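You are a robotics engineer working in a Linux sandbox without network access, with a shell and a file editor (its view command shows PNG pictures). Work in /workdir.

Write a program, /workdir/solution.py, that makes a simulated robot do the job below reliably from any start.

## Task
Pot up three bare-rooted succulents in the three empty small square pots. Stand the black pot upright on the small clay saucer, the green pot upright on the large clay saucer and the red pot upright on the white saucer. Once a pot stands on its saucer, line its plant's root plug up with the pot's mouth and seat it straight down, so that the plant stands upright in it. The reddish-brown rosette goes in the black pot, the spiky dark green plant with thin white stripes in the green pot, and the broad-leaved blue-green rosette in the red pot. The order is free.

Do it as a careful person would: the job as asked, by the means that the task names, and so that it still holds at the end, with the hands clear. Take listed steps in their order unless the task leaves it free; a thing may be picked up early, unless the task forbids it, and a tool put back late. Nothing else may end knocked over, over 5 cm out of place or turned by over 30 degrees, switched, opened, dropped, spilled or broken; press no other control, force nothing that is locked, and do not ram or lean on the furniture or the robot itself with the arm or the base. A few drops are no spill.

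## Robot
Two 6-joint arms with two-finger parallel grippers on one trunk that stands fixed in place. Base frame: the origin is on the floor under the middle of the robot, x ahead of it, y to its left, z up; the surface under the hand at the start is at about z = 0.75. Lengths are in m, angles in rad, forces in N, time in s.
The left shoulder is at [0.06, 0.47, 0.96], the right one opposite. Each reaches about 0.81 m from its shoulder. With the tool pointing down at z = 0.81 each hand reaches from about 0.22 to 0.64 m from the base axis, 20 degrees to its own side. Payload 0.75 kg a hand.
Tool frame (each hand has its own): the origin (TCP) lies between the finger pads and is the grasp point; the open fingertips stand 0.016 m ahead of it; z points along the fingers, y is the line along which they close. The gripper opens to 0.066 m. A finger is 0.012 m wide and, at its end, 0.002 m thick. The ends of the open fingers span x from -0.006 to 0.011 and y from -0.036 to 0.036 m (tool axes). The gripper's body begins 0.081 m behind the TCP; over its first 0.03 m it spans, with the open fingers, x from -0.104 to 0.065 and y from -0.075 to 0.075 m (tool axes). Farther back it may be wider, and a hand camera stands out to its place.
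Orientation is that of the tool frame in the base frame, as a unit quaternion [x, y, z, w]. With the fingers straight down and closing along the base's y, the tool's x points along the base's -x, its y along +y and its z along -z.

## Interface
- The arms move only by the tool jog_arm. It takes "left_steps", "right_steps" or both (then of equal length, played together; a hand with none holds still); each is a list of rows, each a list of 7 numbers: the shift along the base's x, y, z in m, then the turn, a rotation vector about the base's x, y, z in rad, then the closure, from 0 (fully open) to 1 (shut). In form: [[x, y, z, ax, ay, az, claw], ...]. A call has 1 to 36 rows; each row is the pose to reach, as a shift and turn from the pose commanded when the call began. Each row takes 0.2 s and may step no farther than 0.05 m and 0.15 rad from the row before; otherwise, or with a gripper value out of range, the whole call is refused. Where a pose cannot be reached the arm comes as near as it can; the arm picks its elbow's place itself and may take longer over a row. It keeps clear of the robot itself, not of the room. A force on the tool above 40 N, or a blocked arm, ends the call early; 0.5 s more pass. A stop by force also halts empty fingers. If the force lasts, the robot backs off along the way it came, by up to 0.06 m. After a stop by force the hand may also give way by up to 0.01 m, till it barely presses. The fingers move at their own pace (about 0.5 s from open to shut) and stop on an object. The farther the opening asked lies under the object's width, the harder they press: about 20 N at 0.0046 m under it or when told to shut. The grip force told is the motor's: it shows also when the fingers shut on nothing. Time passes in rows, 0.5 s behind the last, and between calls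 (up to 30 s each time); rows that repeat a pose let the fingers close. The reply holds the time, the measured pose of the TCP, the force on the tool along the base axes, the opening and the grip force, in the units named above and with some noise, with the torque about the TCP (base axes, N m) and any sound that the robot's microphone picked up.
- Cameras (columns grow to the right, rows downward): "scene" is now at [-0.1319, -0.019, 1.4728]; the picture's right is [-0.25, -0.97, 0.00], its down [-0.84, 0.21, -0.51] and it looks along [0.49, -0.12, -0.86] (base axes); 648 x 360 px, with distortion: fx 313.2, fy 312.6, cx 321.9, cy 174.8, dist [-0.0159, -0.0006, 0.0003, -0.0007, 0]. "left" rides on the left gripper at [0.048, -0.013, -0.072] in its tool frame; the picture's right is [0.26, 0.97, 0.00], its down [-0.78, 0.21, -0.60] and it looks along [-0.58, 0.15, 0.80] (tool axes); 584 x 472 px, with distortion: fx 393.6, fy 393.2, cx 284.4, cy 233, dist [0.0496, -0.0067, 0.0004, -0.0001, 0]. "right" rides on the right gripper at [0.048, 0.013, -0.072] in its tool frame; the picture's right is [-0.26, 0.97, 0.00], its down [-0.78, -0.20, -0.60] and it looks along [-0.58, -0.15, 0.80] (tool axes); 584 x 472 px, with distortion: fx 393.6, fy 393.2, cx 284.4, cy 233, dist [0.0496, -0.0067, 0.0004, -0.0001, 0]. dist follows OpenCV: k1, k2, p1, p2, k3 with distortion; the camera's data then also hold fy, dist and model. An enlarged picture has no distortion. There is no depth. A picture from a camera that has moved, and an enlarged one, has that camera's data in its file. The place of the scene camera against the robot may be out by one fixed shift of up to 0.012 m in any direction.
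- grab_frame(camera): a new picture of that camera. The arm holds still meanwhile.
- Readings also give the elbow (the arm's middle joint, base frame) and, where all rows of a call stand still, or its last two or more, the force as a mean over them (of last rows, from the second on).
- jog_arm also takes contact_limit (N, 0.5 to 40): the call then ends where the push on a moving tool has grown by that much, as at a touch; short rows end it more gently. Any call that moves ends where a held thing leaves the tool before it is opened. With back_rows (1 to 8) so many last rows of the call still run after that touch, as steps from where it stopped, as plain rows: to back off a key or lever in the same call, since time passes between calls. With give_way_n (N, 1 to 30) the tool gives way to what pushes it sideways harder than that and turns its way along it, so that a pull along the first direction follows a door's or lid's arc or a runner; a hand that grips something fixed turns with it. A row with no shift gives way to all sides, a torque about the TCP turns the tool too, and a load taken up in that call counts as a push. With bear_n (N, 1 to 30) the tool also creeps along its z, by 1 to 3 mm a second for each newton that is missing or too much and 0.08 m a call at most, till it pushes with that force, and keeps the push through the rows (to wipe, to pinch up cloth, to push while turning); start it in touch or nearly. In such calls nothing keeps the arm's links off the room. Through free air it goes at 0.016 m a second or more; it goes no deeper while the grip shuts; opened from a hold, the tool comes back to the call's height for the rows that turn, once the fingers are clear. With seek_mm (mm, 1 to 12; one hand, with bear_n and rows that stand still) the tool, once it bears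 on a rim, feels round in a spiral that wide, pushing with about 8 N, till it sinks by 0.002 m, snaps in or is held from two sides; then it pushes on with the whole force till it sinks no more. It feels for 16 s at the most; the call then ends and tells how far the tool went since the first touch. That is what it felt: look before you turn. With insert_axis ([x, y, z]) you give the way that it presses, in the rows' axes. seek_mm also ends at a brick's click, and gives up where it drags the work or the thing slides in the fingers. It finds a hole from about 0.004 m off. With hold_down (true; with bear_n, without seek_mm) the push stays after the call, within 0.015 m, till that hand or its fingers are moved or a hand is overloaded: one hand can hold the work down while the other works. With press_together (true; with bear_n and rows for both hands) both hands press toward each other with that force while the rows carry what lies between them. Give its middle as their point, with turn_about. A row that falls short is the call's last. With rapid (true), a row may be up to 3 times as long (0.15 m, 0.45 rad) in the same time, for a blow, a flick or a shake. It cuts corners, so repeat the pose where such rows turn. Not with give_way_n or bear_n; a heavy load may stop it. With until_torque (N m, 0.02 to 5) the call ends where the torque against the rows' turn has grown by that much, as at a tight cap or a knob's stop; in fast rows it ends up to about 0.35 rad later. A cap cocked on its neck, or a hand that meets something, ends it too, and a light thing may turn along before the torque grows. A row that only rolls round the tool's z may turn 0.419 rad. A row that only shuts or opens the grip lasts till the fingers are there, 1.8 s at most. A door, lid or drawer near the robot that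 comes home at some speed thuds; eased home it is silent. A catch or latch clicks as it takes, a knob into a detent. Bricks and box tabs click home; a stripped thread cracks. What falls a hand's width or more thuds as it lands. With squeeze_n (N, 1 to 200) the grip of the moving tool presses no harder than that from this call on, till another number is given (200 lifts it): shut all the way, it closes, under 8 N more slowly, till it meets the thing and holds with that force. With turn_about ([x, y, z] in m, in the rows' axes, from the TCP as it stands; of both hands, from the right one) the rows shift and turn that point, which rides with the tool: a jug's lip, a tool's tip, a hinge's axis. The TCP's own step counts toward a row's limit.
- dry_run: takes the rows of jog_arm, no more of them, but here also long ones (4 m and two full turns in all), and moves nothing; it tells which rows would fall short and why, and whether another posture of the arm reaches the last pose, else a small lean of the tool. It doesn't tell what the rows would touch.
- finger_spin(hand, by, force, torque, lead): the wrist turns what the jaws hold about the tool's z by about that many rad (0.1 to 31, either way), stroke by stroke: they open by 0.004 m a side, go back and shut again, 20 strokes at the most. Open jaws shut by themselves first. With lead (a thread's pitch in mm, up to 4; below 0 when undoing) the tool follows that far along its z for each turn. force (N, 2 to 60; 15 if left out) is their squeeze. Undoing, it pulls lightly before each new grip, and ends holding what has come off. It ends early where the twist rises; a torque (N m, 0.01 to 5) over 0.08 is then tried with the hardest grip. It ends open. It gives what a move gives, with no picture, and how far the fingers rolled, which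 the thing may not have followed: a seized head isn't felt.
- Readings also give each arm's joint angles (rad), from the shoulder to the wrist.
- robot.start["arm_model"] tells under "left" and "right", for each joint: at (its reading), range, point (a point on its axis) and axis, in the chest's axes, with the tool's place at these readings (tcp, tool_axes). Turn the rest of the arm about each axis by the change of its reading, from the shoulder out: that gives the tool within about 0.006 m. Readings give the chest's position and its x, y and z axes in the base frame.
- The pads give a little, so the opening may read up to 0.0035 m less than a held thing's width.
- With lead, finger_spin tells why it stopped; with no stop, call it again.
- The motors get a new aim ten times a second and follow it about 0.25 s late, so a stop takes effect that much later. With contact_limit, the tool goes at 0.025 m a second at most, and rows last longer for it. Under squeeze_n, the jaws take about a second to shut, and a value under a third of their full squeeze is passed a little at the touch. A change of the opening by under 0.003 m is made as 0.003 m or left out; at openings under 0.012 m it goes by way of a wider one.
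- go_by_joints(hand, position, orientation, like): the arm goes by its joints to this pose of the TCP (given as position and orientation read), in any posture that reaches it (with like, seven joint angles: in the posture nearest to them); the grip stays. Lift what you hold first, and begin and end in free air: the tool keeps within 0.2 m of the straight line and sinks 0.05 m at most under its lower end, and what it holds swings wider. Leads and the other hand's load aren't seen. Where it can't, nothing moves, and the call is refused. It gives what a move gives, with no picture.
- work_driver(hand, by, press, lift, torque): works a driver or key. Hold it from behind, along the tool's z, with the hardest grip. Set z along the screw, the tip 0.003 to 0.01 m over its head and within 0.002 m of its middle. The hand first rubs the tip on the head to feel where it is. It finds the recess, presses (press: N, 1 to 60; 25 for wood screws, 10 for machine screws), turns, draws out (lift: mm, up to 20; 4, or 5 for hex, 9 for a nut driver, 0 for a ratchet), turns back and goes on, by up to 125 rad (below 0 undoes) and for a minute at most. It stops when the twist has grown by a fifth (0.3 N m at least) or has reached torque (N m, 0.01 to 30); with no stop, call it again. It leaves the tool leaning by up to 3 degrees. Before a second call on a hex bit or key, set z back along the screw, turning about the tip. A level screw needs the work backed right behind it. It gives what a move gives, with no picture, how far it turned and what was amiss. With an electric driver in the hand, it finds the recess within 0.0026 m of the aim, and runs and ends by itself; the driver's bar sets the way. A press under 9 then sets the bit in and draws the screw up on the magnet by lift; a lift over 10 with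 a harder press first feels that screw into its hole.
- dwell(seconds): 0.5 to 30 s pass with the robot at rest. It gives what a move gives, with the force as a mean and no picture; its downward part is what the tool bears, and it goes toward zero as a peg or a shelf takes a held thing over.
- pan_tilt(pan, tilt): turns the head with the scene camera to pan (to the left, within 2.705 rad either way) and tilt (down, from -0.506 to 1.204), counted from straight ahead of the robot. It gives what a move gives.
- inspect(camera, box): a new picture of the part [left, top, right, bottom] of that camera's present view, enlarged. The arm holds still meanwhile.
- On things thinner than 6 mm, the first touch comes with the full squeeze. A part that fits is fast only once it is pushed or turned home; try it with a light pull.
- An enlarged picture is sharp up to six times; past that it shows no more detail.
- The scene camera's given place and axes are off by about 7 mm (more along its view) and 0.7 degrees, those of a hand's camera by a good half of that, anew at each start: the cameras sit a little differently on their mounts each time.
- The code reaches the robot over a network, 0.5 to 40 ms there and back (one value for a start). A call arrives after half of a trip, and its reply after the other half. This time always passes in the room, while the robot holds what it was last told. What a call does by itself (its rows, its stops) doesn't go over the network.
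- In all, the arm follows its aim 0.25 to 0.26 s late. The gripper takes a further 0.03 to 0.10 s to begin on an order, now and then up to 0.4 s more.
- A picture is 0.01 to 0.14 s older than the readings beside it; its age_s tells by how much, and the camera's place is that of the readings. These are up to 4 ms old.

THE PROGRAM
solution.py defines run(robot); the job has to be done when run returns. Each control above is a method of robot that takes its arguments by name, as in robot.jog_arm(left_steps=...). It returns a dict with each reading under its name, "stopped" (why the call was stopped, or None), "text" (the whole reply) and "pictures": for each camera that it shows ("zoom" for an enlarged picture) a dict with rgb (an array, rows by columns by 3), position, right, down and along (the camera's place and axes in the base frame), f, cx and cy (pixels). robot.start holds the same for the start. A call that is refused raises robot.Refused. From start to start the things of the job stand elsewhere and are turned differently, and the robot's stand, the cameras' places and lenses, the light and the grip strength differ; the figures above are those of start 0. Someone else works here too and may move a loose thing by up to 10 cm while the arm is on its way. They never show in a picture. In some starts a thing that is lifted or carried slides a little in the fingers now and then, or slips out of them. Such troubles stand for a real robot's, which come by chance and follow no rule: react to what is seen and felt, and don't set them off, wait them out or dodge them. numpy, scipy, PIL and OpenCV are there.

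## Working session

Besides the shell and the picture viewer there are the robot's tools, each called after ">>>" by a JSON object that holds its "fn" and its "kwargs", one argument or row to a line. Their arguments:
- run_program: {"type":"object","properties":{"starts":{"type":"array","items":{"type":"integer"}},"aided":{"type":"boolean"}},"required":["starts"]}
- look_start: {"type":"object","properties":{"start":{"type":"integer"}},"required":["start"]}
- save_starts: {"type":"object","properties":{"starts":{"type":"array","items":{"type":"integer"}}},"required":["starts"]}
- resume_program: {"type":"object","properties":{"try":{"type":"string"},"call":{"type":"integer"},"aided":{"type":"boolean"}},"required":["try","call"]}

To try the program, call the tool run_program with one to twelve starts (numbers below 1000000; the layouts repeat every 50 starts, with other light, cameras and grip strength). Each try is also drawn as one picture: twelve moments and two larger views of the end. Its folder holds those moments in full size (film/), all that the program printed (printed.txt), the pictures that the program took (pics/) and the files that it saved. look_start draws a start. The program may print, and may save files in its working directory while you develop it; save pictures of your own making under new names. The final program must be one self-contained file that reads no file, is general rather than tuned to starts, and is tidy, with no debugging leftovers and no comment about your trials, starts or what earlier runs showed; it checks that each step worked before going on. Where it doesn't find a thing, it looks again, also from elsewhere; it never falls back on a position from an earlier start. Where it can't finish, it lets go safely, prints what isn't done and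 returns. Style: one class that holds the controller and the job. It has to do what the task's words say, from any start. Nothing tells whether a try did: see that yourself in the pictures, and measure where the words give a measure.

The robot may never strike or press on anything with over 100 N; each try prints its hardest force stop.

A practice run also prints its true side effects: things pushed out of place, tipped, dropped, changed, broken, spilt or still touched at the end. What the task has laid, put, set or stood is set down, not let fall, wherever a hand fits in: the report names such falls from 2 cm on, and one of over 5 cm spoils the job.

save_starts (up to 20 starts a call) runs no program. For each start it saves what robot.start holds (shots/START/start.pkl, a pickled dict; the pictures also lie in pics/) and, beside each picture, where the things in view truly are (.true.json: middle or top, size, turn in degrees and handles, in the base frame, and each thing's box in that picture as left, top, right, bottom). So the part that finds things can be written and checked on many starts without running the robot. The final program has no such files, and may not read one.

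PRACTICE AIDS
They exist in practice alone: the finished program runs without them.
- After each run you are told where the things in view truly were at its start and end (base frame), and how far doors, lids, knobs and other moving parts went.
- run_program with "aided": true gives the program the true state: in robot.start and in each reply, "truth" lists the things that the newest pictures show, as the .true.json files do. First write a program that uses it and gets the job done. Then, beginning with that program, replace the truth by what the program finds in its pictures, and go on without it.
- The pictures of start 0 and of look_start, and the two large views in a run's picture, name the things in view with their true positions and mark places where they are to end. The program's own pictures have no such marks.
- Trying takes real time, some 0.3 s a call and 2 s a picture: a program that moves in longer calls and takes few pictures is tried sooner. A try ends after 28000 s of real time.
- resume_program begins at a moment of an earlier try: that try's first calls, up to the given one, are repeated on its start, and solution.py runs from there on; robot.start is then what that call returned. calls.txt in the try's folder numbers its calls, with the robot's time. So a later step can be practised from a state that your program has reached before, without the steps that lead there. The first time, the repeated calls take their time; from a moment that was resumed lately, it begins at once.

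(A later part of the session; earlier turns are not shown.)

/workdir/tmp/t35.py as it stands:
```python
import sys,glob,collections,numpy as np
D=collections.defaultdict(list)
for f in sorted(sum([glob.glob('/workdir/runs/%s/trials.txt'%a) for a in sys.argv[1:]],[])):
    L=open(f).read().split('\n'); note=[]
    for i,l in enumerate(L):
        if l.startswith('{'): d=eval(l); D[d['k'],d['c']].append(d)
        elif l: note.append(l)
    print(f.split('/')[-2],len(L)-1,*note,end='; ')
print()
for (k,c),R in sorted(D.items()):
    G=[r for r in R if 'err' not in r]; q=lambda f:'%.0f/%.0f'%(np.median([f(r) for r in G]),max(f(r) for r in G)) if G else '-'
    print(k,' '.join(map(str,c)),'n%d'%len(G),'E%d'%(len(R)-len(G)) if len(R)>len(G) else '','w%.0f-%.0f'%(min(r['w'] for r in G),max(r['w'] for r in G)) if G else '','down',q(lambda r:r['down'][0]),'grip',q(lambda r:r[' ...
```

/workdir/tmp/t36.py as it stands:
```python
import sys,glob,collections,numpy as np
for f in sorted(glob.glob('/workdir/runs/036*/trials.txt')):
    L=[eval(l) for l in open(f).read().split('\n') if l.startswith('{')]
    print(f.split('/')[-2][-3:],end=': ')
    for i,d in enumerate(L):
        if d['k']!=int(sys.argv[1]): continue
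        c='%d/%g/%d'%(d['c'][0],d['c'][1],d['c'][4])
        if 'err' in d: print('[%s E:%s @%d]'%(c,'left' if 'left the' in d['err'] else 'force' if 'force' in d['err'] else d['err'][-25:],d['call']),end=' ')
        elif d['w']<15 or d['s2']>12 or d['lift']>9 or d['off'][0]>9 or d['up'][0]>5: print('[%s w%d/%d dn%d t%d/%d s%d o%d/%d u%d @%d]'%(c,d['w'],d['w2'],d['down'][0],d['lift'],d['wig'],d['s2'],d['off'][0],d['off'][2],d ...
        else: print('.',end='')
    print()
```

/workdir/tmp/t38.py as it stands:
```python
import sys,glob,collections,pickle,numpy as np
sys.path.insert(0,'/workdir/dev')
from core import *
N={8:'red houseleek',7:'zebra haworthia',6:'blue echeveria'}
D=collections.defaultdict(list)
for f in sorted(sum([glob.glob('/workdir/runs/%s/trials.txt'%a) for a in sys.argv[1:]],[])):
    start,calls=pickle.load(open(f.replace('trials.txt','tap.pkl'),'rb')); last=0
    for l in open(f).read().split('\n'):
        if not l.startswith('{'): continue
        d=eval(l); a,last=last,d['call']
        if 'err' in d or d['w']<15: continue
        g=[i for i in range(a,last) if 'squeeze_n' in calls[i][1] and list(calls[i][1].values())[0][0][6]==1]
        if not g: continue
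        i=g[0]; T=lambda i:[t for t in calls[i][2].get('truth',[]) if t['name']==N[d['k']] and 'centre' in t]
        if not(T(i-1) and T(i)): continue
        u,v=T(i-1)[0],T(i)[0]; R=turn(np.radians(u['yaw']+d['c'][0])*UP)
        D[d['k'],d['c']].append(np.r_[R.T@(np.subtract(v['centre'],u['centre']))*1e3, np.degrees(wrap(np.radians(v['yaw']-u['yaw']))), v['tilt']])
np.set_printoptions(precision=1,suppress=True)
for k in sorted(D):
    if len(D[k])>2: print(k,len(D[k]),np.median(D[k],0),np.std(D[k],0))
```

>>> {"fn": "run_program", "kwargs": {
  "starts": [101,103,105,106,109,110,114,115,117,120,121,123],
  "aided": true
}}

```text
start 101: the program ran to its end; ended at 1247 s after 550 calls; force stops 0; side effects: none; picture: runs/037_start101/film.png
truly, at the start (base frame, m): red houseleek nursery pot middle [0.435, 0.073, 0.779], turned 113.0 degrees; pot saucer top [0.491, 0.184, 0.758], turned -14.0 degrees; zebra haworthia nursery pot middle [0.347, -0.112, 0.779], turned -100.0 degrees; clay saucer top [0.51, -0.05, 0.758], turned -90.0 degrees; blue echeveria nursery pot middle [0.417, -0.448, 0.779], turned -150.0 degrees; saucer top [0.521, -0.243, 0.754], turned 94.0 degrees; red houseleek middle [0.5, 0.337, 0.793], turned 133.0 degrees; pot spare top [0.435, 0.073, 0.753], turned 113.0 degrees; zebra haworthia middle [0.352, 0.04, 0.803], turned -104.0 degrees; pot spare top [0.347, -0.112, 0.753], turned -100.0 degrees; blue echeveria middle [0.354, -0.256, 0.797], turned 18.0 degrees; pot red top [0.417, -0.448, 0.753], turned -150.0 degrees; plant saucer middle [0.491, 0.184, 0.76], turned -14.0 degrees; white saucer middle [0.521, -0.243, 0.761], turned 94.0 degrees; clay saucer middle [0.51, -0.05, 0.764], turned -90.0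 degrees; metal scoop middle [0.645, 0.25, 0.771], turned 82.0 degrees
truly, at the end (base frame, m): red houseleek nursery pot middle [0.441, 0.085, 0.779], turned 118.0 degrees; pot saucer top [0.491, 0.184, 0.758], turned -14.0 degrees; zebra haworthia nursery pot middle [0.347, -0.112, 0.779], turned -100.0 degrees; clay saucer top [0.51, -0.05, 0.758], turned -90.0 degrees; blue echeveria nursery pot middle [0.417, -0.448, 0.779], turned -150.0 degrees; saucer top [0.521, -0.243, 0.754], turned 94.0 degrees; red houseleek middle [0.493, 0.331, 0.793], turned -160.0 degrees; pot spare top [0.441, 0.085, 0.753], turned 118.0 degrees; zebra haworthia middle [0.424, 0.026, 0.803], turned 97.0 degrees; pot spare top [0.347, -0.112, 0.753], turned -100.0 degrees; blue echeveria middle [0.371, -0.277, 0.797], turned 99.0 degrees; pot red top [0.417, -0.448, 0.753], turned -150.0 degrees; white saucer middle [0.521, -0.243, 0.761], turned 94.0 degrees; clay saucer middle [0.51, -0.05, 0.764], turned -90.0 degrees; green echeveria middle [0.755, -0.231, 0.801], turned -89.0 degrees; green echeveria nursery pot middle [0.759, -0.229, 0.779], turned -89.0 degrees
truly, parts that move: plant mister trigger turns from 0 (shut) to 20 (open) degrees: -0 at the start, -0 to -0 on the way, -0 at the end

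start 103: the program ran to its end; ended at 568 s after 230 calls; force stops 0; side effects: none; picture: runs/037_start103/film.png
truly, at the start (base frame, m): red houseleek nursery pot middle [0.344, 0.185, 0.779], turned 22.0 degrees; pot saucer top [0.445, 0.278, 0.758], turned 5.0 degrees; zebra haworthia nursery pot middle [0.394, -0.206, 0.779], turned 105.0 degrees; clay saucer top [0.474, -0.06, 0.758], turned 175.0 degrees; blue echeveria nursery pot middle [0.322, -0.401, 0.779], turned -15.0 degrees; saucer top [0.481, -0.386, 0.754], turned 96.0 degrees; red houseleek middle [0.312, 0.316, 0.793], turned 85.0 degrees; pot spare top [0.344, 0.185, 0.753], turned 22.0 degrees; zebra haworthia middle [0.305, 0.013, 0.803], turned -176.0 degrees; pot spare top [0.394, -0.206, 0.753], turned 105.0 degrees; blue echeveria middle [0.304, -0.179, 0.797], turned -67.0 degrees; pot red top [0.322, -0.401, 0.753], turned -15.0 degrees; white saucer middle [0.481, -0.386, 0.761], turned 96.0 degrees; clay saucer middle [0.474, -0.06, 0.764], turned 175.0 degrees; plant saucer middle [0.445, 0.278, 0.76], turned 5.0 degrees; green echeveria middle [0.705, -0.231, 0.801], turned -89.0 degrees
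truly, at the end (base frame, m): red houseleek nursery pot middle [0.344, 0.185, 0.779], turned 22.0 degrees; pot saucer top [0.445, 0.278, 0.758], turned 5.0 degrees; zebra haworthia nursery pot middle [0.394, -0.206, 0.779], turned 105.0 degrees; clay saucer top [0.474, -0.06, 0.758], turned 175.0 degrees; blue echeveria nursery pot middle [0.322, -0.401, 0.779], turned -15.0 degrees; saucer top [0.481, -0.386, 0.754], turned 96.0 degrees; red houseleek middle [0.321, 0.312, 0.793], turned 158.0 degrees; pot spare top [0.344, 0.185, 0.753], turned 22.0 degrees; zebra haworthia middle [0.369, 0.024, 0.776], turned 177.0 degrees; pot spare top [0.394, -0.206, 0.753], turned 105.0 degrees; blue echeveria middle [0.302, -0.18, 0.797], turned 17.0 degrees; pot red top [0.322, -0.401, 0.753], turned -15.0 degrees; clay saucer middle [0.474, -0.06, 0.764], turned 175.0 degrees; white saucer middle [0.481, -0.386, 0.761], turned 96.0 degrees; plant saucer middle [0.445, 0.278, 0.76], turned 5.0 degrees; watering jug middle [0.635, 0.535, 0.822], turned 110.0 degrees

start 105: the program ran to its end; ended at 1294 s after 539 calls; force stops 0; side effects: none; picture: runs/037_start105/film.png
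truly, at the start (base frame, m): red houseleek nursery pot middle [0.248, 0.324, 0.779], turned 62.0 degrees; pot saucer top [0.401, 0.34, 0.758], turned 113.0 degrees; zebra haworthia nursery pot middle [0.273, -0.031, 0.779], turned 88.0 degrees; clay saucer top [0.45, 0.05, 0.758], turned -12.0 degrees; blue echeveria nursery pot middle [0.342, -0.373, 0.779], turned -7.0 degrees; saucer top [0.444, -0.19, 0.754], turned -14.0 degrees; red houseleek middle [0.265, 0.421, 0.793], turned 163.0 degrees; pot spare top [0.248, 0.324, 0.753], turned 62.0 degrees; zebra haworthia middle [0.294, 0.106, 0.803], turned -62.0 degrees; blue echeveria middle [0.272, -0.14, 0.797], turned 6.0 degrees; pot red top [0.342, -0.373, 0.753], turned -7.0 degrees; white saucer middle [0.444, -0.19, 0.761], turned -14.0 degrees; clay saucer middle [0.45, 0.05, 0.764], turned -12.0 degrees; plant saucer middle [0.401, 0.34, 0.76], turned 113.0 degrees; metal scoop middle [0.545, 0.3, 0.771], turned 82.0 degrees; green echeveria middle [0.655, -0.181, 0.801], turned -89.0 degrees
truly, at the end (base frame, m): red houseleek nursery pot middle [0.248, 0.324, 0.779], turned 62.0 degrees; pot saucer top [0.401, 0.34, 0.758], turned 113.0 degrees; zebra haworthia nursery pot middle [0.273, -0.031, 0.779], turned 88.0 degrees; clay saucer top [0.45, 0.05, 0.758], turned -12.0 degrees; blue echeveria nursery pot middle [0.342, -0.373, 0.779], turned -7.0 degrees; saucer top [0.444, -0.19, 0.754], turned -14.0 degrees; red houseleek middle [0.27, 0.425, 0.793], turned -154.0 degrees; pot spare top [0.248, 0.324, 0.753], turned 62.0 degrees; zebra haworthia middle [0.276, 0.115, 0.803], turned -119.0 degrees; blue echeveria middle [0.273, -0.145, 0.797], turned 139.0 degrees; pot red top [0.342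, -0.373, 0.753], turned -7.0 degrees; white saucer middle [0.444, -0.19, 0.761], turned -14.0 degrees; clay saucer middle [0.45, 0.05, 0.764], turned -12.0 degrees; plant saucer middle [0.401, 0.34, 0.76], turned 113.0 degrees; watering jug middle [0.585, 0.585, 0.822], turned 110.0 degrees; metal scoop middle [0.545, 0.3, 0.771], turned 82.0 degrees
truly, parts that move: plant mister trigger turns from 0 (shut) to 20 (open) degrees: -0 at the start, -0 to -0 on the way, -0 at the end

start 106: the program ran to its end; ended at 1310 s after 549 calls; force stops 0; side effects: none; picture: runs/037_start106/film.png
truly, at the start (base frame, m): red houseleek nursery pot middle [0.322, 0.17, 0.779], turned -58.0 degrees; pot saucer top [0.457, 0.111, 0.758], turned 116.0 degrees; zebra haworthia nursery pot middle [0.308, -0.106, 0.779], turned 11.0 degrees; clay saucer top [0.46, -0.05, 0.758], turned -90.0 degrees; blue echeveria nursery pot middle [0.299, -0.283, 0.779], turned -171.0 degrees; saucer top [0.51, -0.255, 0.754], turned -112.0 degrees; red houseleek middle [0.418, 0.266, 0.793], turned -57.0 degrees; pot spare top [0.322, 0.17, 0.753], turned -58.0 degrees; zebra haworthia middle [0.317, -0.007, 0.803], turned -139.0 degrees; pot spare top [0.308, -0.106, 0.753], turned 11.0 degrees; blue echeveria middle [0.318, -0.195, 0.797], turned 120.0 degrees; pot red top [0.299, -0.283, 0.753], turned -171.0 degrees; plant saucer middle [0.457, 0.111, 0.76], turned 116.0 degrees; clay saucer middle [0.46, -0.05, 0.764], turned -90.0 degrees; white saucer middle [0.51, -0.255, 0.761], turned -112.0 degrees; metal scoop middle [0.595, 0.25, 0.771], turned 82.0 degrees
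truly, at the end (base frame, m): red houseleek nursery pot middle [0.322, 0.17, 0.779], turned -58.0 degrees; pot saucer top [0.457, 0.111, 0.758], turned 116.0 degrees; zebra haworthia nursery pot middle [0.308, -0.106, 0.779], turned 11.0 degrees; clay saucer top [0.46, -0.05, 0.758], turned -90.0 degrees; blue echeveria nursery pot middle [0.299, -0.283, 0.779], turned -171.0 degrees; red houseleek middle [0.432, 0.285, 0.793], turned 8.0 degrees; pot spare top [0.322, 0.17, 0.753], turned -58.0 degrees; zebra haworthia middle [0.301, -0.031, 0.803], turned -76.0 degrees; pot spare top [0.308, -0.106, 0.753], turned 11.0 degrees; blue echeveria middle [0.309, -0.195, 0.797], turned -71.0 degrees; pot red top [0.299, -0.283, 0.753], turned -171.0 degrees; white saucer middle [0.51, -0.255, 0.761], turned -112.0 degrees; clay saucer middle [0.46, -0.05, 0.764], turned -90.0 degrees; plant saucer middle [0.457, 0.111, 0.76], turned 116.0 degrees; watering jug middle [0.635, 0.535, 0.822], turned 110.0 degrees; green echeveria middle [0.705, -0.231, 0.801], turned -89.0 degrees

start 109: the program ran to its end; ended at 1214 s after 515 calls; force stops 0; side effects: none; picture: runs/037_start109/film.png
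truly, at the start (base frame, m): red houseleek nursery pot middle [0.342, 0.169, 0.779], turned -69.0 degrees; pot saucer top [0.451, 0.248, 0.758], turned 172.0 degrees; zebra haworthia nursery pot middle [0.323, -0.097, 0.779], turned 167.0 degrees; clay saucer top [0.486, -0.033, 0.758], turned -159.0 degrees; blue echeveria nursery pot middle [0.306, -0.37, 0.779], turned -58.0 degrees; saucer top [0.509, -0.337, 0.754], turned -150.0 degrees; red houseleek middle [0.313, 0.297, 0.793], turned -102.0 degrees; pot spare top [0.342, 0.169, 0.753], turned -69.0 degrees; zebra haworthia middle [0.31, -0.012, 0.803], turned -104.0 degrees; pot spare top [0.323, -0.097, 0.753], turned 167.0 degrees; blue echeveria middle [0.311, -0.226, 0.797], turned 74.0 degrees; pot red top [0.306, -0.37, 0.753], turned -58.0 degrees; clay saucer middle [0.486, -0.033, 0.764], turned -159.0 degrees; plant saucer middle [0.451, 0.248, 0.76], turned 172.0 degrees; metal scoop middle [0.595, 0.25, 0.771], turned 82.0 degrees; potting mix tub middle [0.675, 0.035, 0.785], turned -90.0 degrees
truly, at the end (base frame, m): red houseleek nursery pot middle [0.342, 0.169, 0.779], turned -69.0 degrees; pot saucer top [0.451, 0.248, 0.758], turned 172.0 degrees; zebra haworthia nursery pot middle [0.323, -0.097, 0.779], turned 167.0 degrees; clay saucer top [0.486, -0.033, 0.758], turned -159.0 degrees; blue echeveria nursery pot middle [0.306, -0.37, 0.779], turned -58.0 degrees; saucer top [0.509, -0.337, 0.754], turned -150.0 degrees; red houseleek middle [0.317, 0.292, 0.793], turned -40.0 degrees; pot spare top [0.342, 0.169, 0.753], turned -69.0 degrees; zebra haworthia middle [0.36, -0.023, 0.803], turned 39.0 degrees; pot spare top [0.323, -0.097, 0.753], turned 167.0 degrees; blue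 echeveria middle [0.295, -0.237, 0.797], turned 153.0 degrees; pot red top [0.306, -0.37, 0.753], turned -58.0 degrees; white saucer middle [0.509, -0.337, 0.761], turned -150.0 degrees; clay saucer middle [0.486, -0.033, 0.764], turned -159.0 degrees; plant saucer middle [0.451, 0.248, 0.76], turned 172.0 degrees; watering jug middle [0.635, 0.535, 0.822], turned 110.0 degrees

start 110: the program ran to its end; ended at 1295 s after 543 calls; force stops 0; side effects: none; picture: runs/037_start110/film.png
truly, at the start (base frame, m): red houseleek nursery pot middle [0.245, 0.165, 0.779], turned 96.0 degrees; pot saucer top [0.412, 0.201, 0.758], turned 121.0 degrees; zebra haworthia nursery pot middle [0.269, -0.111, 0.779], turned -50.0 degrees; clay saucer top [0.439, -0.043, 0.758], turned -92.0 degrees; blue echeveria nursery pot middle [0.373, -0.397, 0.779], turned 12.0 degrees; saucer top [0.41, -0.25, 0.754], turned -90.0 degrees; red houseleek middle [0.261, 0.293, 0.793], turned 152.0 degrees; pot spare top [0.245, 0.165, 0.753], turned 96.0 degrees; zebra haworthia middle [0.25, 0.028, 0.803], turned -69.0 degrees; blue echeveria middle [0.26, -0.275, 0.797], turned 163.0 degrees; pot red top [0.373, -0.397, 0.753], turned 12.0 degrees; white saucer middle [0.41, -0.25, 0.761], turned -90.0 degrees; clay saucer middle [0.439, -0.043, 0.764], turned -92.0 degrees; green echeveria middle [0.655, -0.231, 0.801], turned -89.0 degrees; plant saucer middle [0.412, 0.201, 0.76], turned 121.0 degrees; green echeveria nursery pot middle [0.659, -0.229, 0.779], turned -89.0 degrees
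truly, at the end (base frame, m): red houseleek nursery pot middle [0.245, 0.165, 0.779], turned 96.0 degrees; pot saucer top [0.412, 0.201, 0.758], turned 121.0 degrees; zebra haworthia nursery pot middle [0.269, -0.111, 0.779], turned -50.0 degrees; clay saucer top [0.439, -0.043, 0.758], turned -92.0 degrees; blue echeveria nursery pot middle [0.373, -0.397, 0.779], turned 12.0 degrees; saucer top [0.41, -0.25, 0.754], turned -90.0 degrees; red houseleek middle [0.307, 0.357, 0.793], turned 151.0 degrees; zebra haworthia middle [0.335, 0.0, 0.803], turned 95.0 degrees; blue echeveria middle [0.274, -0.26, 0.797], turned -50.0 degrees; white saucer middle [0.41, -0.25, 0.761], turned -90.0 degrees; clay saucer middle [0.439, -0.043, 0.764], turned -92.0 degrees; watering jug middle [0.585, 0.535, 0.822], turned 110.0 degrees; plant saucer middle [0.412, 0.201, 0.76], turned 121.0 degrees; green echeveria middle [0.655, -0.231, 0.801], turned -89.0 degrees; metal scoop middle [0.545, 0.25, 0.771], turned 82.0 degrees; green echeveria nursery pot middle [0.659, -0.229, 0.779], turned -89.0 degrees
truly, parts that move: plant mister trigger turns from 0 (shut) to 20 (open) degrees: -0 at the start, -0 to -0 on the way, -0 at the end

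start 114: the program ran to its end; ended at 1330 s after 553 calls; force stops 0; side effects: none; picture: runs/037_start114/film.png
truly, at the start (base frame, m): red houseleek nursery pot middle [0.383, 0.122, 0.779], turned 129.0 degrees; pot saucer top [0.416, 0.26, 0.758], turned -7.0 degrees; zebra haworthia nursery pot middle [0.27, -0.059, 0.779], turned 4.0 degrees; clay saucer top [0.44, -0.034, 0.758], turned -23.0 degrees; blue echeveria nursery pot middle [0.257, -0.358, 0.779], turned 167.0 degrees; saucer top [0.454, -0.26, 0.754], turned -4.0 degrees; red houseleek middle [0.285, 0.388, 0.793], turned 81.0 degrees; pot spare top [0.383, 0.122, 0.753], turned 129.0 degrees; zebra haworthia middle [0.258, 0.059, 0.803], turned -138.0 degrees; blue echeveria middle [0.272, -0.22, 0.797], turned -45.0 degrees; pot red top [0.257, -0.358, 0.753], turned 167.0 degrees; white saucer middle [0.454, -0.26, 0.761], turned -4.0 degrees; clay saucer middle [0.44, -0.034, 0.764], turned -23.0 degrees; plant saucer middle [0.416, 0.26, 0.76], turned -7.0 degrees; green echeveria middle [0.655, -0.231, 0.801], turned -89.0 degrees; metal scoop middle [0.545, 0.25, 0.771], turned 82.0 degrees
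truly, at the end (base frame, m): red houseleek nursery pot middle [0.383, 0.122, 0.779], turned 129.0 degrees; pot saucer top [0.416, 0.26, 0.758], turned -7.0 degrees; zebra haworthia nursery pot middle [0.27, -0.059, 0.779], turned 4.0 degrees; clay saucer top [0.44, -0.034, 0.758], turned -23.0 degrees; blue echeveria nursery pot middle [0.257, -0.358, 0.779], turned 167.0 degrees; saucer top [0.455, -0.259, 0.754], turned -5.0 degrees; red houseleek middle [0.275, 0.379, 0.793], turned -164.0 degrees; pot spare top [0.383, 0.122, 0.753], turned 129.0 degrees; zebra haworthia middle [0.233, 0.075, 0.803], turned -110.0 degrees; blue echeveria middle [0.343, -0.287, 0.797], turned -57.0 degrees; pot red top [0.257, -0.358, 0.753], turned 167.0 degrees; white saucer middle [0.455, -0.259, 0.761], turned -5.0 degrees; clay saucer middle [0.44, -0.034, 0.764], turned -23.0 degrees; green echeveria middle [0.655, -0.231, 0.801], turned -89.0 degrees; green echeveria nursery pot middle [0.659, -0.229, 0.779], turned -89.0 degrees; plant saucer middle [0.416, 0.26, 0.76], turned -7.0 degrees
truly, parts that move: plant mister trigger turns from 0 (shut) to 20 (open) degrees: -0 at the start, -0 to -0 on the way, -0 at the end

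start 115: the program ran to its end; ended at 882 s after 383 calls; force stops 0; side effects: none; picture: runs/037_start115/film.png
truly, at the start (base frame, m): red houseleek nursery pot middle [0.255, 0.08, 0.779], turned -98.0 degrees; pot saucer top [0.417, 0.197, 0.758], turned 175.0 degrees; zebra haworthia nursery pot middle [0.365, -0.228, 0.779], turned -35.0 degrees; clay saucer top [0.428, -0.04, 0.758], turned 117.0 degrees; blue echeveria nursery pot middle [0.257, -0.437, 0.779], turned 162.0 degrees; saucer top [0.46, -0.403, 0.754], turned -149.0 degrees; red houseleek middle [0.261, 0.32, 0.793], turned 63.0 degrees; zebra haworthia middle [0.257, -0.037, 0.803], turned 27.0 degrees; pot spare top [0.365, -0.228, 0.753], turned -35.0 degrees; blue echeveria middle [0.264, -0.321, 0.797], turned 177.0 degrees; pot red top [0.257, -0.437, 0.753], turned 162.0 degrees; clay saucer middle [0.428, -0.04, 0.764], turned 117.0 degrees; plant saucer middle [0.417, 0.197, 0.76], turned 175.0 degrees; white saucer middle [0.46, -0.403, 0.761], turned -149.0 degrees; potting mix tub middle [0.625, -0.015, 0.785], turned -90.0 degrees; metal scoop middle [0.545, 0.2, 0.771], turned 82.0 degrees
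truly, at the end (base frame, m): red houseleek nursery pot middle [0.255, 0.08, 0.779], turned -98.0 degrees; pot saucer top [0.417, 0.197, 0.758], turned 175.0 degrees; zebra haworthia nursery pot middle [0.365, -0.228, 0.779], turned -35.0 degrees; clay saucer top [0.428, -0.04, 0.758], turned 117.0 degrees; blue echeveria nursery pot middle [0.257, -0.437, 0.779], turned 162.0 degrees; saucer top [0.46, -0.403, 0.754], turned -149.0 degrees; red houseleek middle [0.253, 0.317, 0.793], turned 148.0 degrees; pot spare top [0.255, 0.08, 0.753], turned -98.0 degrees; zebra haworthia middle [0.341, -0.115, 0.776], turned 132.0 degrees; pot spare top [0.365, -0.228, 0.753], turned -35.0 degrees; blue echeveria middle [0.279, -0.298, 0.778], turned 106.0 degrees; pot red top [0.257, -0.437, 0.753], turned 162.0 degrees; white saucer middle [0.46, -0.403, 0.761], turned -149.0 degrees; clay saucer middle [0.428, -0.04, 0.764], turned 117.0 degrees; watering jug middle [0.585, 0.485, 0.822], turned 110.0 degrees; plant saucer middle [0.417, 0.197, 0.76], turned 175.0 degrees
truly, parts that move: plant mister trigger turns from 0 (shut) to 20 (open) degrees: -0 at the start, -0 to -0 on the way, -0 at the end

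start 117: the program ran to its end; ended at 553 s after 223 calls; force stops 0; side effects: none; picture: runs/037_start117/film.png
truly, at the start (base frame, m): red houseleek nursery pot middle [0.366, 0.202, 0.779], turned -160.0 degrees; pot saucer top [0.42, 0.305, 0.758], turned -9.0 degrees; zebra haworthia nursery pot middle [0.246, -0.043, 0.779], turned 13.0 degrees; clay saucer top [0.452, 0.062, 0.758], turned 90.0 degrees; blue echeveria nursery pot middle [0.259, -0.26, 0.779], turned -120.0 degrees; saucer top [0.435, -0.212, 0.754], turned -12.0 degrees; red houseleek middle [0.272, 0.305, 0.793], turned 25.0 degrees; pot spare top [0.366, 0.202, 0.753], turned -160.0 degrees; zebra haworthia middle [0.306, 0.058, 0.803], turned 52.0 degrees; blue echeveria middle [0.25, -0.151, 0.797], turned -65.0 degrees; pot red top [0.259, -0.26, 0.753], turned -120.0 degrees; white saucer middle [0.435, -0.212, 0.761], turned -12.0 degrees; clay saucer middle [0.452, 0.062, 0.764], turned 90.0 degrees; plant saucer middle [0.42, 0.305, 0.76], turned -9.0 degrees; green echeveria middle [0.655, -0.181, 0.801], turned -89.0 degrees; metal scoop middle [0.545, 0.3, 0.771], turned 82.0 degrees
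truly, at the end (base frame, m): red houseleek nursery pot middle [0.425, 0.208, 0.779], turned -53.0 degrees; pot saucer top [0.42, 0.305, 0.758], turned -9.0 degrees; zebra haworthia nursery pot middle [0.246, -0.043, 0.779], turned 13.0 degrees; clay saucer top [0.452, 0.062, 0.758], turned 90.0 degrees; blue echeveria nursery pot middle [0.259, -0.26, 0.779], turned -120.0 degrees; saucer top [0.435, -0.212, 0.754], turned -12.0 degrees; red houseleek middle [0.269, 0.31, 0.793], turned 104.0 degrees; pot spare top [0.425, 0.208, 0.753], turned -53.0 degrees; zebra haworthia middle [0.337, 0.134, 0.774], turned 164.0 degrees; blue echeveria middle [0.245, -0.136, 0.797], turned -7.0 degrees; pot red top [0.259, -0.26, 0.753], turned -120.0 degrees; white saucer middle [0.435, -0.212, 0.761], turned -12.0 degrees; plant saucer middle [0.42, 0.305, 0.76], turned -9.0 degrees; clay saucer middle [0.452, 0.062, 0.764], turned 90.0 degrees; watering jug middle [0.585, 0.585, 0.822], turned 110.0 degrees; metal scoop middle [0.545, 0.3, 0.771], turned 82.0 degrees
truly, parts that move: plant mister trigger turns from 0 (shut) to 20 (open) degrees: -0 at the start, -0 to -0 on the way, -0 at the end

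start 120: the program ran to its end; ended at 1249 s after 527 calls; force stops 0; side effects: none; picture: runs/037_start120/film.png
truly, at the start (base frame, m): red houseleek nursery pot middle [0.357, 0.165, 0.779], turned -90.0 degrees; pot saucer top [0.514, 0.231, 0.758], turned 160.0 degrees; zebra haworthia nursery pot middle [0.353, -0.094, 0.779], turned -165.0 degrees; clay saucer top [0.524, 0.027, 0.758], turned 105.0 degrees; blue echeveria nursery pot middle [0.378, -0.383, 0.779], turned 143.0 degrees; saucer top [0.561, -0.19, 0.754], turned -81.0 degrees; red houseleek middle [0.489, 0.397, 0.793], turned -114.0 degrees; pot spare top [0.357, 0.165, 0.753], turned -90.0 degrees; zebra haworthia middle [0.371, 0.09, 0.803], turned -90.0 degrees; pot spare top [0.353, -0.094, 0.753], turned -165.0 degrees; blue echeveria middle [0.369, -0.185, 0.797], turned 91.0 degrees; pot red top [0.378, -0.383, 0.753], turned 143.0 degrees; plant saucer middle [0.514, 0.231, 0.76], turned 160.0 degrees; clay saucer middle [0.524, 0.027, 0.764], turned 105.0 degrees; white saucer middle [0.561, -0.19, 0.761], turned -81.0 degrees; metal scoop middle [0.645, 0.3, 0.771], turned 82.0 degrees
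truly, at the end (base frame, m): red houseleek nursery pot middle [0.357, 0.165, 0.779], turned -90.0 degrees; pot saucer top [0.514, 0.231, 0.758], turned 160.0 degrees; zebra haworthia nursery pot middle [0.353, -0.094, 0.779], turned -165.0 degrees; clay saucer top [0.524, 0.027, 0.758], turned 105.0 degrees; blue echeveria nursery pot middle [0.378, -0.383, 0.779], turned 143.0 degrees; saucer top [0.561, -0.19, 0.754], turned -81.0 degrees; red houseleek middle [0.493, 0.392, 0.793], turned -86.0 degrees; pot spare top [0.357, 0.165, 0.753], turned -90.0 degrees; zebra haworthia middle [0.396, 0.085, 0.803], turned 23.0 degrees; pot spare top [0.353, -0.094, 0.753], turned -165.0 degrees; blue echeveria middle [0.377, -0.19, 0.797], turned -165.0 degrees; pot red top [0.378, -0.383, 0.753], turned 143.0 degrees; white saucer middle [0.561, -0.19, 0.761], turned -81.0 degrees; clay saucer middle [0.524, 0.027, 0.764], turned 105.0 degrees; plant saucer middle [0.514, 0.231, 0.76], turned 160.0 degrees; green echeveria middle [0.755, -0.181, 0.801], turned -89.0 degrees

start 121: the program ran to its end; ended at 1306 s after 546 calls; force stops 0; side effects: none; picture: runs/037_start121/film.png
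truly, at the start (base frame, m): red houseleek nursery pot middle [0.39, 0.18, 0.779], turned -126.0 degrees; pot saucer top [0.509, 0.118, 0.758], turned 109.0 degrees; zebra haworthia nursery pot middle [0.349, -0.123, 0.779], turned -93.0 degrees; clay saucer top [0.5, -0.043, 0.758], turned -84.0 degrees; blue echeveria nursery pot middle [0.378, -0.351, 0.779], turned -88.0 degrees; saucer top [0.54, -0.241, 0.754], turned -11.0 degrees; red houseleek middle [0.456, 0.289, 0.793], turned -73.0 degrees; pot spare top [0.39, 0.18, 0.753], turned -126.0 degrees; zebra haworthia middle [0.349, -0.013, 0.803], turned -68.0 degrees; pot spare top [0.349, -0.123, 0.753], turned -93.0 degrees; blue echeveria middle [0.356, -0.229, 0.797], turned 27.0 degrees; pot red top [0.378, -0.351, 0.753], turned -88.0 degrees; plant saucer middle [0.509, 0.118, 0.76], turned 109.0 degrees; clay saucer middle [0.5, -0.043, 0.764], turned -84.0 degrees; white saucer middle [0.54, -0.241, 0.761], turned -11.0 degrees; metal scoop middle [0.645, 0.25, 0.771], turned 82.0 degrees
truly, at the end (base frame, m): red houseleek nursery pot middle [0.39, 0.18, 0.779], turned -126.0 degrees; pot saucer top [0.509, 0.118, 0.758], turned 109.0 degrees; zebra haworthia nursery pot middle [0.349, -0.123, 0.779], turned -93.0 degrees; clay saucer top [0.5, -0.043, 0.758], turned -84.0 degrees; blue echeveria nursery pot middle [0.378, -0.351, 0.779], turned -88.0 degrees; saucer top [0.54, -0.241, 0.754], turned -11.0 degrees; red houseleek middle [0.474, 0.291, 0.793], turned -56.0 degrees; pot spare top [0.39, 0.18, 0.753], turned -126.0 degrees; zebra haworthia middle [0.425, 0.123, 0.803], turned 99.0 degrees; pot spare top [0.349, -0.123, 0.753], turned -93.0 degrees; blue echeveria middle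 [0.354, -0.226, 0.797], turned 165.0 degrees; pot red top [0.378, -0.351, 0.753], turned -88.0 degrees; white saucer middle [0.54, -0.241, 0.761], turned -11.0 degrees; clay saucer middle [0.5, -0.043, 0.764], turned -84.0 degrees; plant saucer middle [0.509, 0.118, 0.76], turned 109.0 degrees; green echeveria middle [0.755, -0.231, 0.801], turned -89.0 degrees

start 123: the program ran to its end; ended at 376 s after 155 calls; force stops 1, the hardest at 55 N; side effects: none; picture: runs/037_start123/film.png
truly, at the start (base frame, m): red houseleek nursery pot middle [0.331, 0.132, 0.779], turned -47.0 degrees; pot saucer top [0.457, 0.133, 0.758], turned 116.0 degrees; zebra haworthia nursery pot middle [0.347, -0.073, 0.779], turned 105.0 degrees; clay saucer top [0.492, -0.072, 0.758], turned -171.0 degrees; blue echeveria nursery pot middle [0.32, -0.448, 0.779], turned -9.0 degrees; saucer top [0.489, -0.371, 0.754], turned 169.0 degrees; red houseleek middle [0.36, 0.31, 0.793], turned -12.0 degrees; pot spare top [0.331, 0.132, 0.753], turned -47.0 degrees; zebra haworthia middle [0.308, 0.013, 0.803], turned -101.0 degrees; pot spare top [0.347, -0.073, 0.753], turned 105.0 degrees; blue echeveria middle [0.316, -0.292, 0.797], turned 142.0 degrees; pot red top [0.32, -0.448, 0.753], turned -9.0 degrees; plant saucer middle [0.457, 0.133, 0.76], turned 116.0 degrees; white saucer middle [0.489, -0.371, 0.761], turned 169.0 degrees; clay saucer middle [0.492, -0.072, 0.764], turned -171.0 degrees
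truly, at the end (base frame, m): red houseleek nursery pot middle [0.331, 0.132, 0.779], turned -47.0 degrees; pot saucer top [0.457, 0.133, 0.758], turned 116.0 degrees; zebra haworthia nursery pot middle [0.35, -0.077, 0.779], turned 98.0 degrees; clay saucer top [0.492, -0.072, 0.758], turned -171.0 degrees; blue echeveria nursery pot middle [0.32, -0.448, 0.779], turned -9.0 degrees; saucer top [0.489, -0.371, 0.754], turned 169.0 degrees; red houseleek middle [0.343, 0.275, 0.793], turned -141.0 degrees; pot spare top [0.331, 0.132, 0.753], turned -47.0 degrees; zebra haworthia middle [0.353, -0.001, 0.774], turned -69.0 degrees; pot spare top [0.35, -0.077, 0.753], turned 98.0 degrees; blue echeveria middle [0.305, -0.302, 0.797], turned -10.0 degrees; pot red top [0.32, -0.448, 0.753], turned -9.0 degrees; white saucer middle [0.489, -0.371, 0.761], turned 169.0 degrees; clay saucer middle [0.492, -0.072, 0.764], turned -171.0 degrees; watering jug middle [0.635, 0.485, 0.822], turned 110.0 degrees; plant saucer middle [0.457, 0.133, 0.76], turned 116.0 degrees
```

```bash
cd /workdir; python3 tmp/t35.py '037*' | sed 's/down/dn/;s/grip/g/;s/tilt/t/' ; sed -i 's/036\*/037*/' tmp/t36.py; for k in 7 8 6; do python3 tmp/t36.py $k | grep '\['; echo; done; python3 tmp/t38.py '037*' | sed 's/  */ /g'
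```

```text
037_start101 37; 037_start103 18 7 tipped; 037_start105 37; 037_start106 37; 037_start109 37; 037_start110 36; 037_start114 36; 037_start115 26 7 tipped 6 tipped; 037_start117 17 7 tipped; 037_start120 37; 037_start121 36; 037_start123 13 7 tipped; 
6 15 0.05 4 -2 56 n11  w41-51 dn 0/0 g 1/2 yaw 1/6 t 1/11 wig 1/7 slip 3/7 off 1/15 up 0/2
6 15 0.25 6 -2 56 n10  w42-45 dn 0/0 g 1/7 yaw 2/8 t 1/3 wig 0/4 slip 5/10 off 2/10 up 0/5
6 135 0.05 6 -3.5 56 n9  w47-49 dn 0/0 g 1/6 yaw 1/3 t 0/1 wig 1/1 slip 3/6 off 1/2 up 0/0
6 135 0.25 8 -3.3 56 n8  w48-50 dn 0/3 g 1/5 yaw 0/3 t 0/3 wig 0/1 slip 2/5 off 1/2 up 0/0
6 195 0.05 -4 3.5 56 n11  w42-43 dn 0/0 g 1/3 yaw 1/5 t 1/8 wig 0/8 slip 3/4 off 2/16 up 0/0
6 195 0.25 2 4.5 56 n9  w42-44 dn 0/0 g 1/2 yaw 3/5 t 1/18 wig 1/1 slip 3/6 off 1/7 up 0/35
6 310 0.05 -3 4 56 n9  w48-50 dn 0/0 g 1/2 yaw 1/1 t 0/1 wig 1/3 slip 2/7 off 1/2 up 0/0
6 310 0.25 4 3.8 56 n11 E1 w0-55 dn 0/0 g 1/2 yaw 0/2 t 0/1 wig 1/2 slip 4/8 off 1/4 up 0/0
7 35 0.45 -9 -4.5 68 n10  w25-26 dn 0/0 g 4/5 yaw 4/6 t 1/4 wig 0/1 slip 2/9 off 2/9 up 0/0
7 35 0.6 0 -4.3 57 n9  w23-24 dn 0/0 g 8/9 yaw 0/3 t 2/5 wig 0/1 slip 2/4 off 3/14 up 0/11
7 38 0.6 -9 -4 66 n11  w26-30 dn 0/0 g 1/10 yaw 2/15 t 0/34 wig 0/2 slip 3/5 off 1/9 up 0/0
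7 40 0.45 -9 -2.5 57 n13  w22-34 dn 0/0 g 3/5 yaw 3/5 t 1/8 wig 0/1 slip 3/9 off 1/7 up 0/0
7 90 0.45 -9 1.2 57 n12  w32-36 dn 0/0 g 4/6 yaw 4/7 t 6/10 wig 1/1 slip 4/8 off 4/11 up 0/11
7 90 0.6 -9 1 66 n11  w34-42 dn 0/0 g 1/5 yaw 2/9 t 2/5 wig 0/1 slip 2/7 off 1/7 up 0/0
7 90 0.6 -9 1.2 57 n12  w0-34 dn 0/0 g 4/6 yaw 2/8 t 3/3 wig 1/2 slip 4/7 off 2/6 up 0/0
7 90 0.75 -9 1.2 66 n9  w33-38 dn 0/0 g 4/6 yaw 6/10 t 5/10 wig 1/1 slip 3/8 off 6/8 up 0/0
7 150 0.25 -4 9 57 n10 E1 w42-47 dn 0/0 g 3/4 yaw 2/5 t 1/2 wig 1/6 slip 2/4 off 1/5 up 0/1
7 150 0.45 2 9 57 n11 E1 w28-45 dn 0/0 g 3/9 yaw 1/17 t 1/15 wig 1/2 slip 3/9 off 1/8 up 0/2
7 150 0.6 0 8 66 n6 E3 w29-44 dn 0/0 g 2/11 yaw 4/16 t 1/2 wig 0/2 slip 4/12 off 1/6 up 0/1
7 155 0.6 -9 3.2 57 n13  w24-27 dn 0/0 g 2/9 yaw 1/13 t 0/2 wig 1/3 slip 2/12 off 1/14 up 0/10
7 180 0.45 -9 10 68 n12  w29-32 dn 0/0 g 3/4 yaw 6/10 t 1/2 wig 1/1 slip 2/8 off 1/5 up 0/0
7 225 0.25 -9 2.4 57 n11  w32-34 dn 0/0 g 2/4 yaw 2/4 t 1/4 wig 1/8 slip 4/10 off 2/10 up 0/0
7 230 0.45 -4 3.5 57 n9  w33-38 dn 0/0 g 2/4 yaw 4/8 t 2/11 wig 0/1 slip 2/6 off 2/8 up 0/0
7 230 0.6 -3 3.3 68 n12  w0-38 dn 0/0 g 1/2 yaw 2/7 t 2/11 wig 1/4 slip 5/13 off 2/5 up 0/0
7 230 0.6 2 3.5 57 n11  w0-36 dn 0/1 g 2/4 yaw 4/5 t 2/7 wig 0/2 slip 3/9 off 1/4 up 0/0
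7 230 0.75 3 3 68 n10  w38-39 dn 0/0 g 1/3 yaw 2/3 t 1/10 wig 0/1 slip 2/6 off 1/2 up 0/0
7 310 0.45 -9 -3 57 n10 E2 w0-11 dn 0/0 g 7/72 yaw 24/70 t 2/82 wig 2/3 slip 6/99 off 2/6 up 0/0
7 310 0.45 -4 -4 66 n13  w0-34 dn 0/0 g 6/19 yaw 11/46 t 3/5 wig 1/5 slip 3/19 off 4/17 up 0/3
7 315 0.25 -9 -2.7 57 n12 E2 w0-32 dn 0/0 g 9/36 yaw 18/110 t 2/5 wig 1/2 slip 3/6 off 1/6 up 0/0
8 5 0.25 8 -2.7 56 n8 E1 w47-48 dn 0/0 g 0/1 yaw 1/2 t 0/1 wig 0/2 slip 2/4 off 1/1 up 0/0
8 50 0.25 0 -1.5 56 n5  w48-50 dn 0/0 g 2/4 yaw 2/2 t 0/0 wig 1/11 slip 5/12 off 1/12 up 0/0
8 90 0.25 -9 -2.1 56 n6  w49-50 dn 0/0 g 0/1 yaw 0/1 t 0/2 wig 0/5 slip 1/5 off 0/4 up 0/0
8 130 0.25 0 -1.5 56 n7  w46-48 dn 0/0 g 2/14 yaw 1/29 t 1/2 wig 1/1 slip 4/9 off 0/1 up 0/0
8 177 0.25 -5 1.8 56 n9  w49-51 dn 0/0 g 1/2 yaw 1/3 t 0/2 wig 1/2 slip 5/13 off 1/3 up 0/0
8 230 0.25 9 1.5 56 n5  w45-46 dn 0/0 g 1/1 yaw 0/1 t 0/1 wig 1/2 slip 3/7 off 1/3 up 0/0
8 305 0.25 0 0 56 n6  w45-46 dn 0/0 g 2/6 yaw 2/3 t 0/1 wig 0/5 slip 4/15 off 2/6 up 0/2
101: ...[150/0.6/66 E:eft hand): the held thing @56] .....[155/0.6/57 w25/25 dn0 t1/1 s1 o14/4 u4 @149] ....[310/0.45/66 w12/12 dn0 t0/2 s3 o1/0 u0 @222] [310/0.45/57 E:(right hand): the held th @234] .......[150/0.45/57 E:eft hand): the held thing @360] ..
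103: .....[150/0.25/57 E:eft hand): the held thing @78] 
105: ...................[310/0.45/57 E:right hand): the held thi @292] ......
106: .........[310/0.45/57 w10/10 dn0 t3/5 s6 o4/0 u0 @148] ......[155/0.6/57 w25/25 dn0 t0/1 s1 o11/12 u10 @252] .......[310/0.45/57 w10/10 dn0 t3/6 s10 o5/0 u0 @373] .
109: .........[310/0.45/57 w10/10 dn0 t3/5 s11 o6/0 u0 @136] ................
110: ..[310/0.45/57 w10/10 dn0 t2/4 s3 o3/0 u0 @48] ..[310/0.45/66 w0/0 dn0 t5/0 s19 o17/2 u3 @98] [315/0.25/57 w0/0 dn0 t0/0 s6 o0/0 u0 @112] ...................
114: ..............[310/0.45/57 w10/10 dn0 t0/1 s2 o0/0 u0 @236] ....[230/0.6/68 w37/37 dn0 t1/1 s13 o1/0 u0 @308] ..[310/0.45/57 w0/0 dn0 t5/2 s11 o2/0 u0 @359] ...
115: .[315/0.25/57 E:(right hand): the held th @32] [225/0.25/57 w33/33 dn0 t3/11 s10 o10/0 u0 @47] [90/0.45/57 w36/32 dn0 t6/6 s3 o11/13 u11 @65] ...[90/0.6/57 w0/0 dn0 t0/0 s4 o0/0 u0 @127] [310/0.45/66 w32/32 dn0 t3/3 s2 o10/10 u0 @142] [230/0.45/57 w38/38 dn0 t11/10 s1 o1/10 u0 @157] [230/0.75/68 w37/37 dn0 t10/10 s2 o1/10 u0 @171] [38/0.6/66 w29/22 dn0 t34/35 s1 o9/11 u0 @189] [230/0.6/68 w0/0 dn0 t11/11 s10 o0/11 u0 @209] [150/0.45/57 w28/28 dn0 t15/15 s1 o8/9 u0 @224] .[230/0.6/57 w0/0 dn0 t7/7 s3 o0/7 u0 @259] [150/0.6/66 E:right hand): the held thi @268] 
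117: ....[310/0.45/57 w0/0 dn0 t82/82 s99 o0/82 u0 @73] 
120: ....[90/0.75/66 w33/33 dn0 t10/9 s8 o7/0 u0 @79] ....[310/0.45/66 w12/12 dn0 t2/3 s3 o4/0 u0 @145] ........[310/0.45/57 w10/10 dn0 t0/0 s3 o0/0 u0 @267] [310/0.45/57 w10/10 dn0 t1/1 s3 o1/0 u0 @285] ......
121: [150/0.6/66 E:(right hand): the held th @18] ......[315/0.25/57 w10/10 dn0 t1/2 s1 o1/0 u0 @122] ...[90/0.45/57 w35/35 dn0 t10/10 s5 o9/0 u0 @188] ..[310/0.45/57 w9/9 dn0 t1/2 s6 o2/0 u0 @238] ........[35/0.6/57 w23/23 dn0 t1/1 s1 o14/11 u11 @366] .
123: [315/0.25/57 E:eft hand): the held thing @13] 

121: .[50/0.25/56 w48/48 dn0 t0/11 s12 o12/0 u0 @411] ..
123: [305/0.25/56 w45/45 dn0 t1/1 s15 o2/0 u0 @27] [5/0.25/56 E:force @33] [177/0.25/56 w49/48 dn0 t0/2 s13 o2/0 u0 @48] .

101: ....[15/0.05/56 w43/41 dn0 t11/12 s5 o15/0 u0 @523] ..
114: ...[310/0.25/56 E:right hand): the held thi @520] [15/0.05/56 w40/40 dn0 t2/1 s7 o10/1 u2 @538] .
115: [195/0.05/56 w42/40 dn0 t2/10 s4 o16/0 u0 @343] [310/0.25/56 w0/0 dn0 t0/0 s8 o0/0 u0 @370] [195/0.25/56 w43/39 dn0 t18/18 s2 o7/15 u35 @383] 
117: ......[15/0.25/56 w42/42 dn0 t1/1 s2 o10/1 u5 @223] 

(6, (15, 0.05, 4, -2, 56)) 11 [-0.1 -0.1 0. 1. 1. ] [0.7 1.1 0.4 2.3 0.7]
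(6, (15, 0.25, 6, -2, 56)) 10 [ 0.4 -0.2 0. 0.5 0.5] [1.4 2.4 0.4 3.4 0.7]
(6, (135, 0.05, 6, -3.5, 56)) 9 [-0.4 0.8 0. 1. 0. ] [0.7 2.7 0.3 1.1 0.3]
(6, (135, 0.25, 8, -3.3, 56)) 8 [-0. -0.7 0. 0. 0. ] [0.6 1.9 0. 1.2 1. ]
(6, (195, 0.05, -4, 3.5, 56)) 11 [0.2 0. 0. 0. 0. ] [0.6 1.3 0.4 2.2 0.8]
(6, (195, 0.25, 2, 4.5, 56)) 9 [ 0. 0. 0. -3. 1.] [0.4 0.9 0.5 1.8 1.2]
(6, (310, 0.05, -3, 4, 56)) 9 [ 0. -0.5 0. 0. 0. ] [0.5 0.8 0. 0.7 0.3]
(6, (310, 0.25, 4, 3.8, 56)) 10 [ 0.1 -0.8 0. 0. 0. ] [0.6 1.3 0.3 0.9 0.4]
(7, (35, 0.45, -9, -4.5, 68)) 10 [ 3.3 -1.2 1. -4. 1. ] [1.3 1.3 0.6 1.5 1. ]
(7, (35, 0.6, 0, -4.3, 57)) 9 [ 7.9 -0.4 1. 0. 2. ] [1.2 1.2 0.6 1.2 1.2]
(7, (38, 0.6, -9, -4, 66)) 11 [1. 0. 0. 1. 1.] [2.4 1.4 1.4 4.9 6.5]
(7, (40, 0.45, -9, -2.5, 57)) 13 [2.2 0.8 0. 3. 1. ] [1.2 0.9 0.6 2.2 2.1]
(7, (90, 0.45, -9, 1.2, 57)) 12 [ 2.6 -2.9 1. 3. 2.5] [1.5 1.7 0.7 3.3 2.2]
(7, (90, 0.6, -9, 1, 66)) 11 [ 0.7 -1.3 1. -2. 2. ] [1.2 1.4 0.7 3.1 1.4]
(7, (90, 0.6, -9, 1.2, 57)) 11 [-0.5 -3.9 1. -2. 3. ] [0.8 1. 0. 2.3 0.4]
(7, (90, 0.75, -9, 1.2, 66)) 9 [ 0.9 -3.6 2. -6. 5. ] [1.3 1.8 0.9 3.3 2.8]
(7, (150, 0.25, -4, 9, 57)) 10 [ 1.6 -2.3 0.5 2. 1. ] [0.7 1. 0.5 2. 0.6]
(7, (150, 0.45, 2, 9, 57)) 11 [ 2.6 -1.8 1. 0. 1. ] [1.3 3. 0.4 5.2 3.8]
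(7, (150, 0.6, 0, 8, 66)) 6 [ 1.7 0.8 1. -4.5 1. ] [2.9 3.2 0. 5.7 0.5]
(7, (155, 0.6, -9, 3.2, 57)) 13 [ 0.4 1.8 0. -1. 0. ] [2.5 1.3 0.6 3.8 0.7]
(7, (180, 0.45, -9, 10, 68)) 12 [2. 1.7 1. 6. 1. ] [1.4 1.1 0.7 2.3 0.8]
(7, (225, 0.25, -9, 2.4, 57)) 11 [0.6 1.2 1. 1. 1. ] [0.7 1.2 0.4 1.8 0.7]
(7, (230, 0.45, -4, 3.5, 57)) 9 [0.1 2.1 1. 4. 2. ] [0.9 1. 0.4 3.1 2.6]
(7, (230, 0.6, -3, 3.3, 68)) 11 [0.4 1. 1. 2. 1. ] [0.6 1.1 0.4 2.1 0.9]
(7, (230, 0.6, 2, 3.5, 57)) 10 [0.2 2.1 1. 4. 2. ] [0.5 0.9 1.2 1.4 0.8]
(7, (230, 0.75, 3, 3, 68)) 10 [0.3 0.9 0. 1. 1. ] [0.8 1.4 0.5 1.7 2.8]
(7, (310, 0.45, -4, -4, 66)) 10 [ 4.8 3. 1. 10.5 3. ] [0.6 0.8 0.6 1.6 0.7]
(7, (315, 0.25, -9, -2.7, 57)) 10 [ 6.7 5.7 0.5 17.5 1. ] [1. 1.2 0.5 2.5 1.7]
(8, (5, 0.25, 8, -2.7, 56)) 8 [ 0. 0. 0. -0.5 0. ] [0.4 0.6 0.3 0.9 0.3]
(8, (50, 0.25, 0, -1.5, 56)) 5 [0.1 2. 0. 2. 0. ] [0.7 1.2 0.4 0.8 0. ]
(8, (90, 0.25, -9, -2.1, 56)) 6 [0. 0. 0. 0. 0.] [0.2 0.8 0.4 0.4 0.4]
(8, (130, 0.25, 0, -1.5, 56)) 7 [ 0.6 -1.7 0. -1. 0. ] [ 4.6 1. 0.3 10.8 0.3]
(8, (177, 0.25, -5, 1.8, 56)) 9 [ 0.1 -1.3 0. -1. 0. ] [0.7 0.8 0.3 0.9 0.3]
(8, (230, 0.25, 9, 1.5, 56)) 5 [0. 0.9 0. 0. 0. ] [0.2 0.6 0. 0.4 0. ]
(8, (305, 0.25, 0, 0, 56)) 6 [0.2 2.1 0. 0. 0. ] [0.6 2. 0.4 1.7 0.5]
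```

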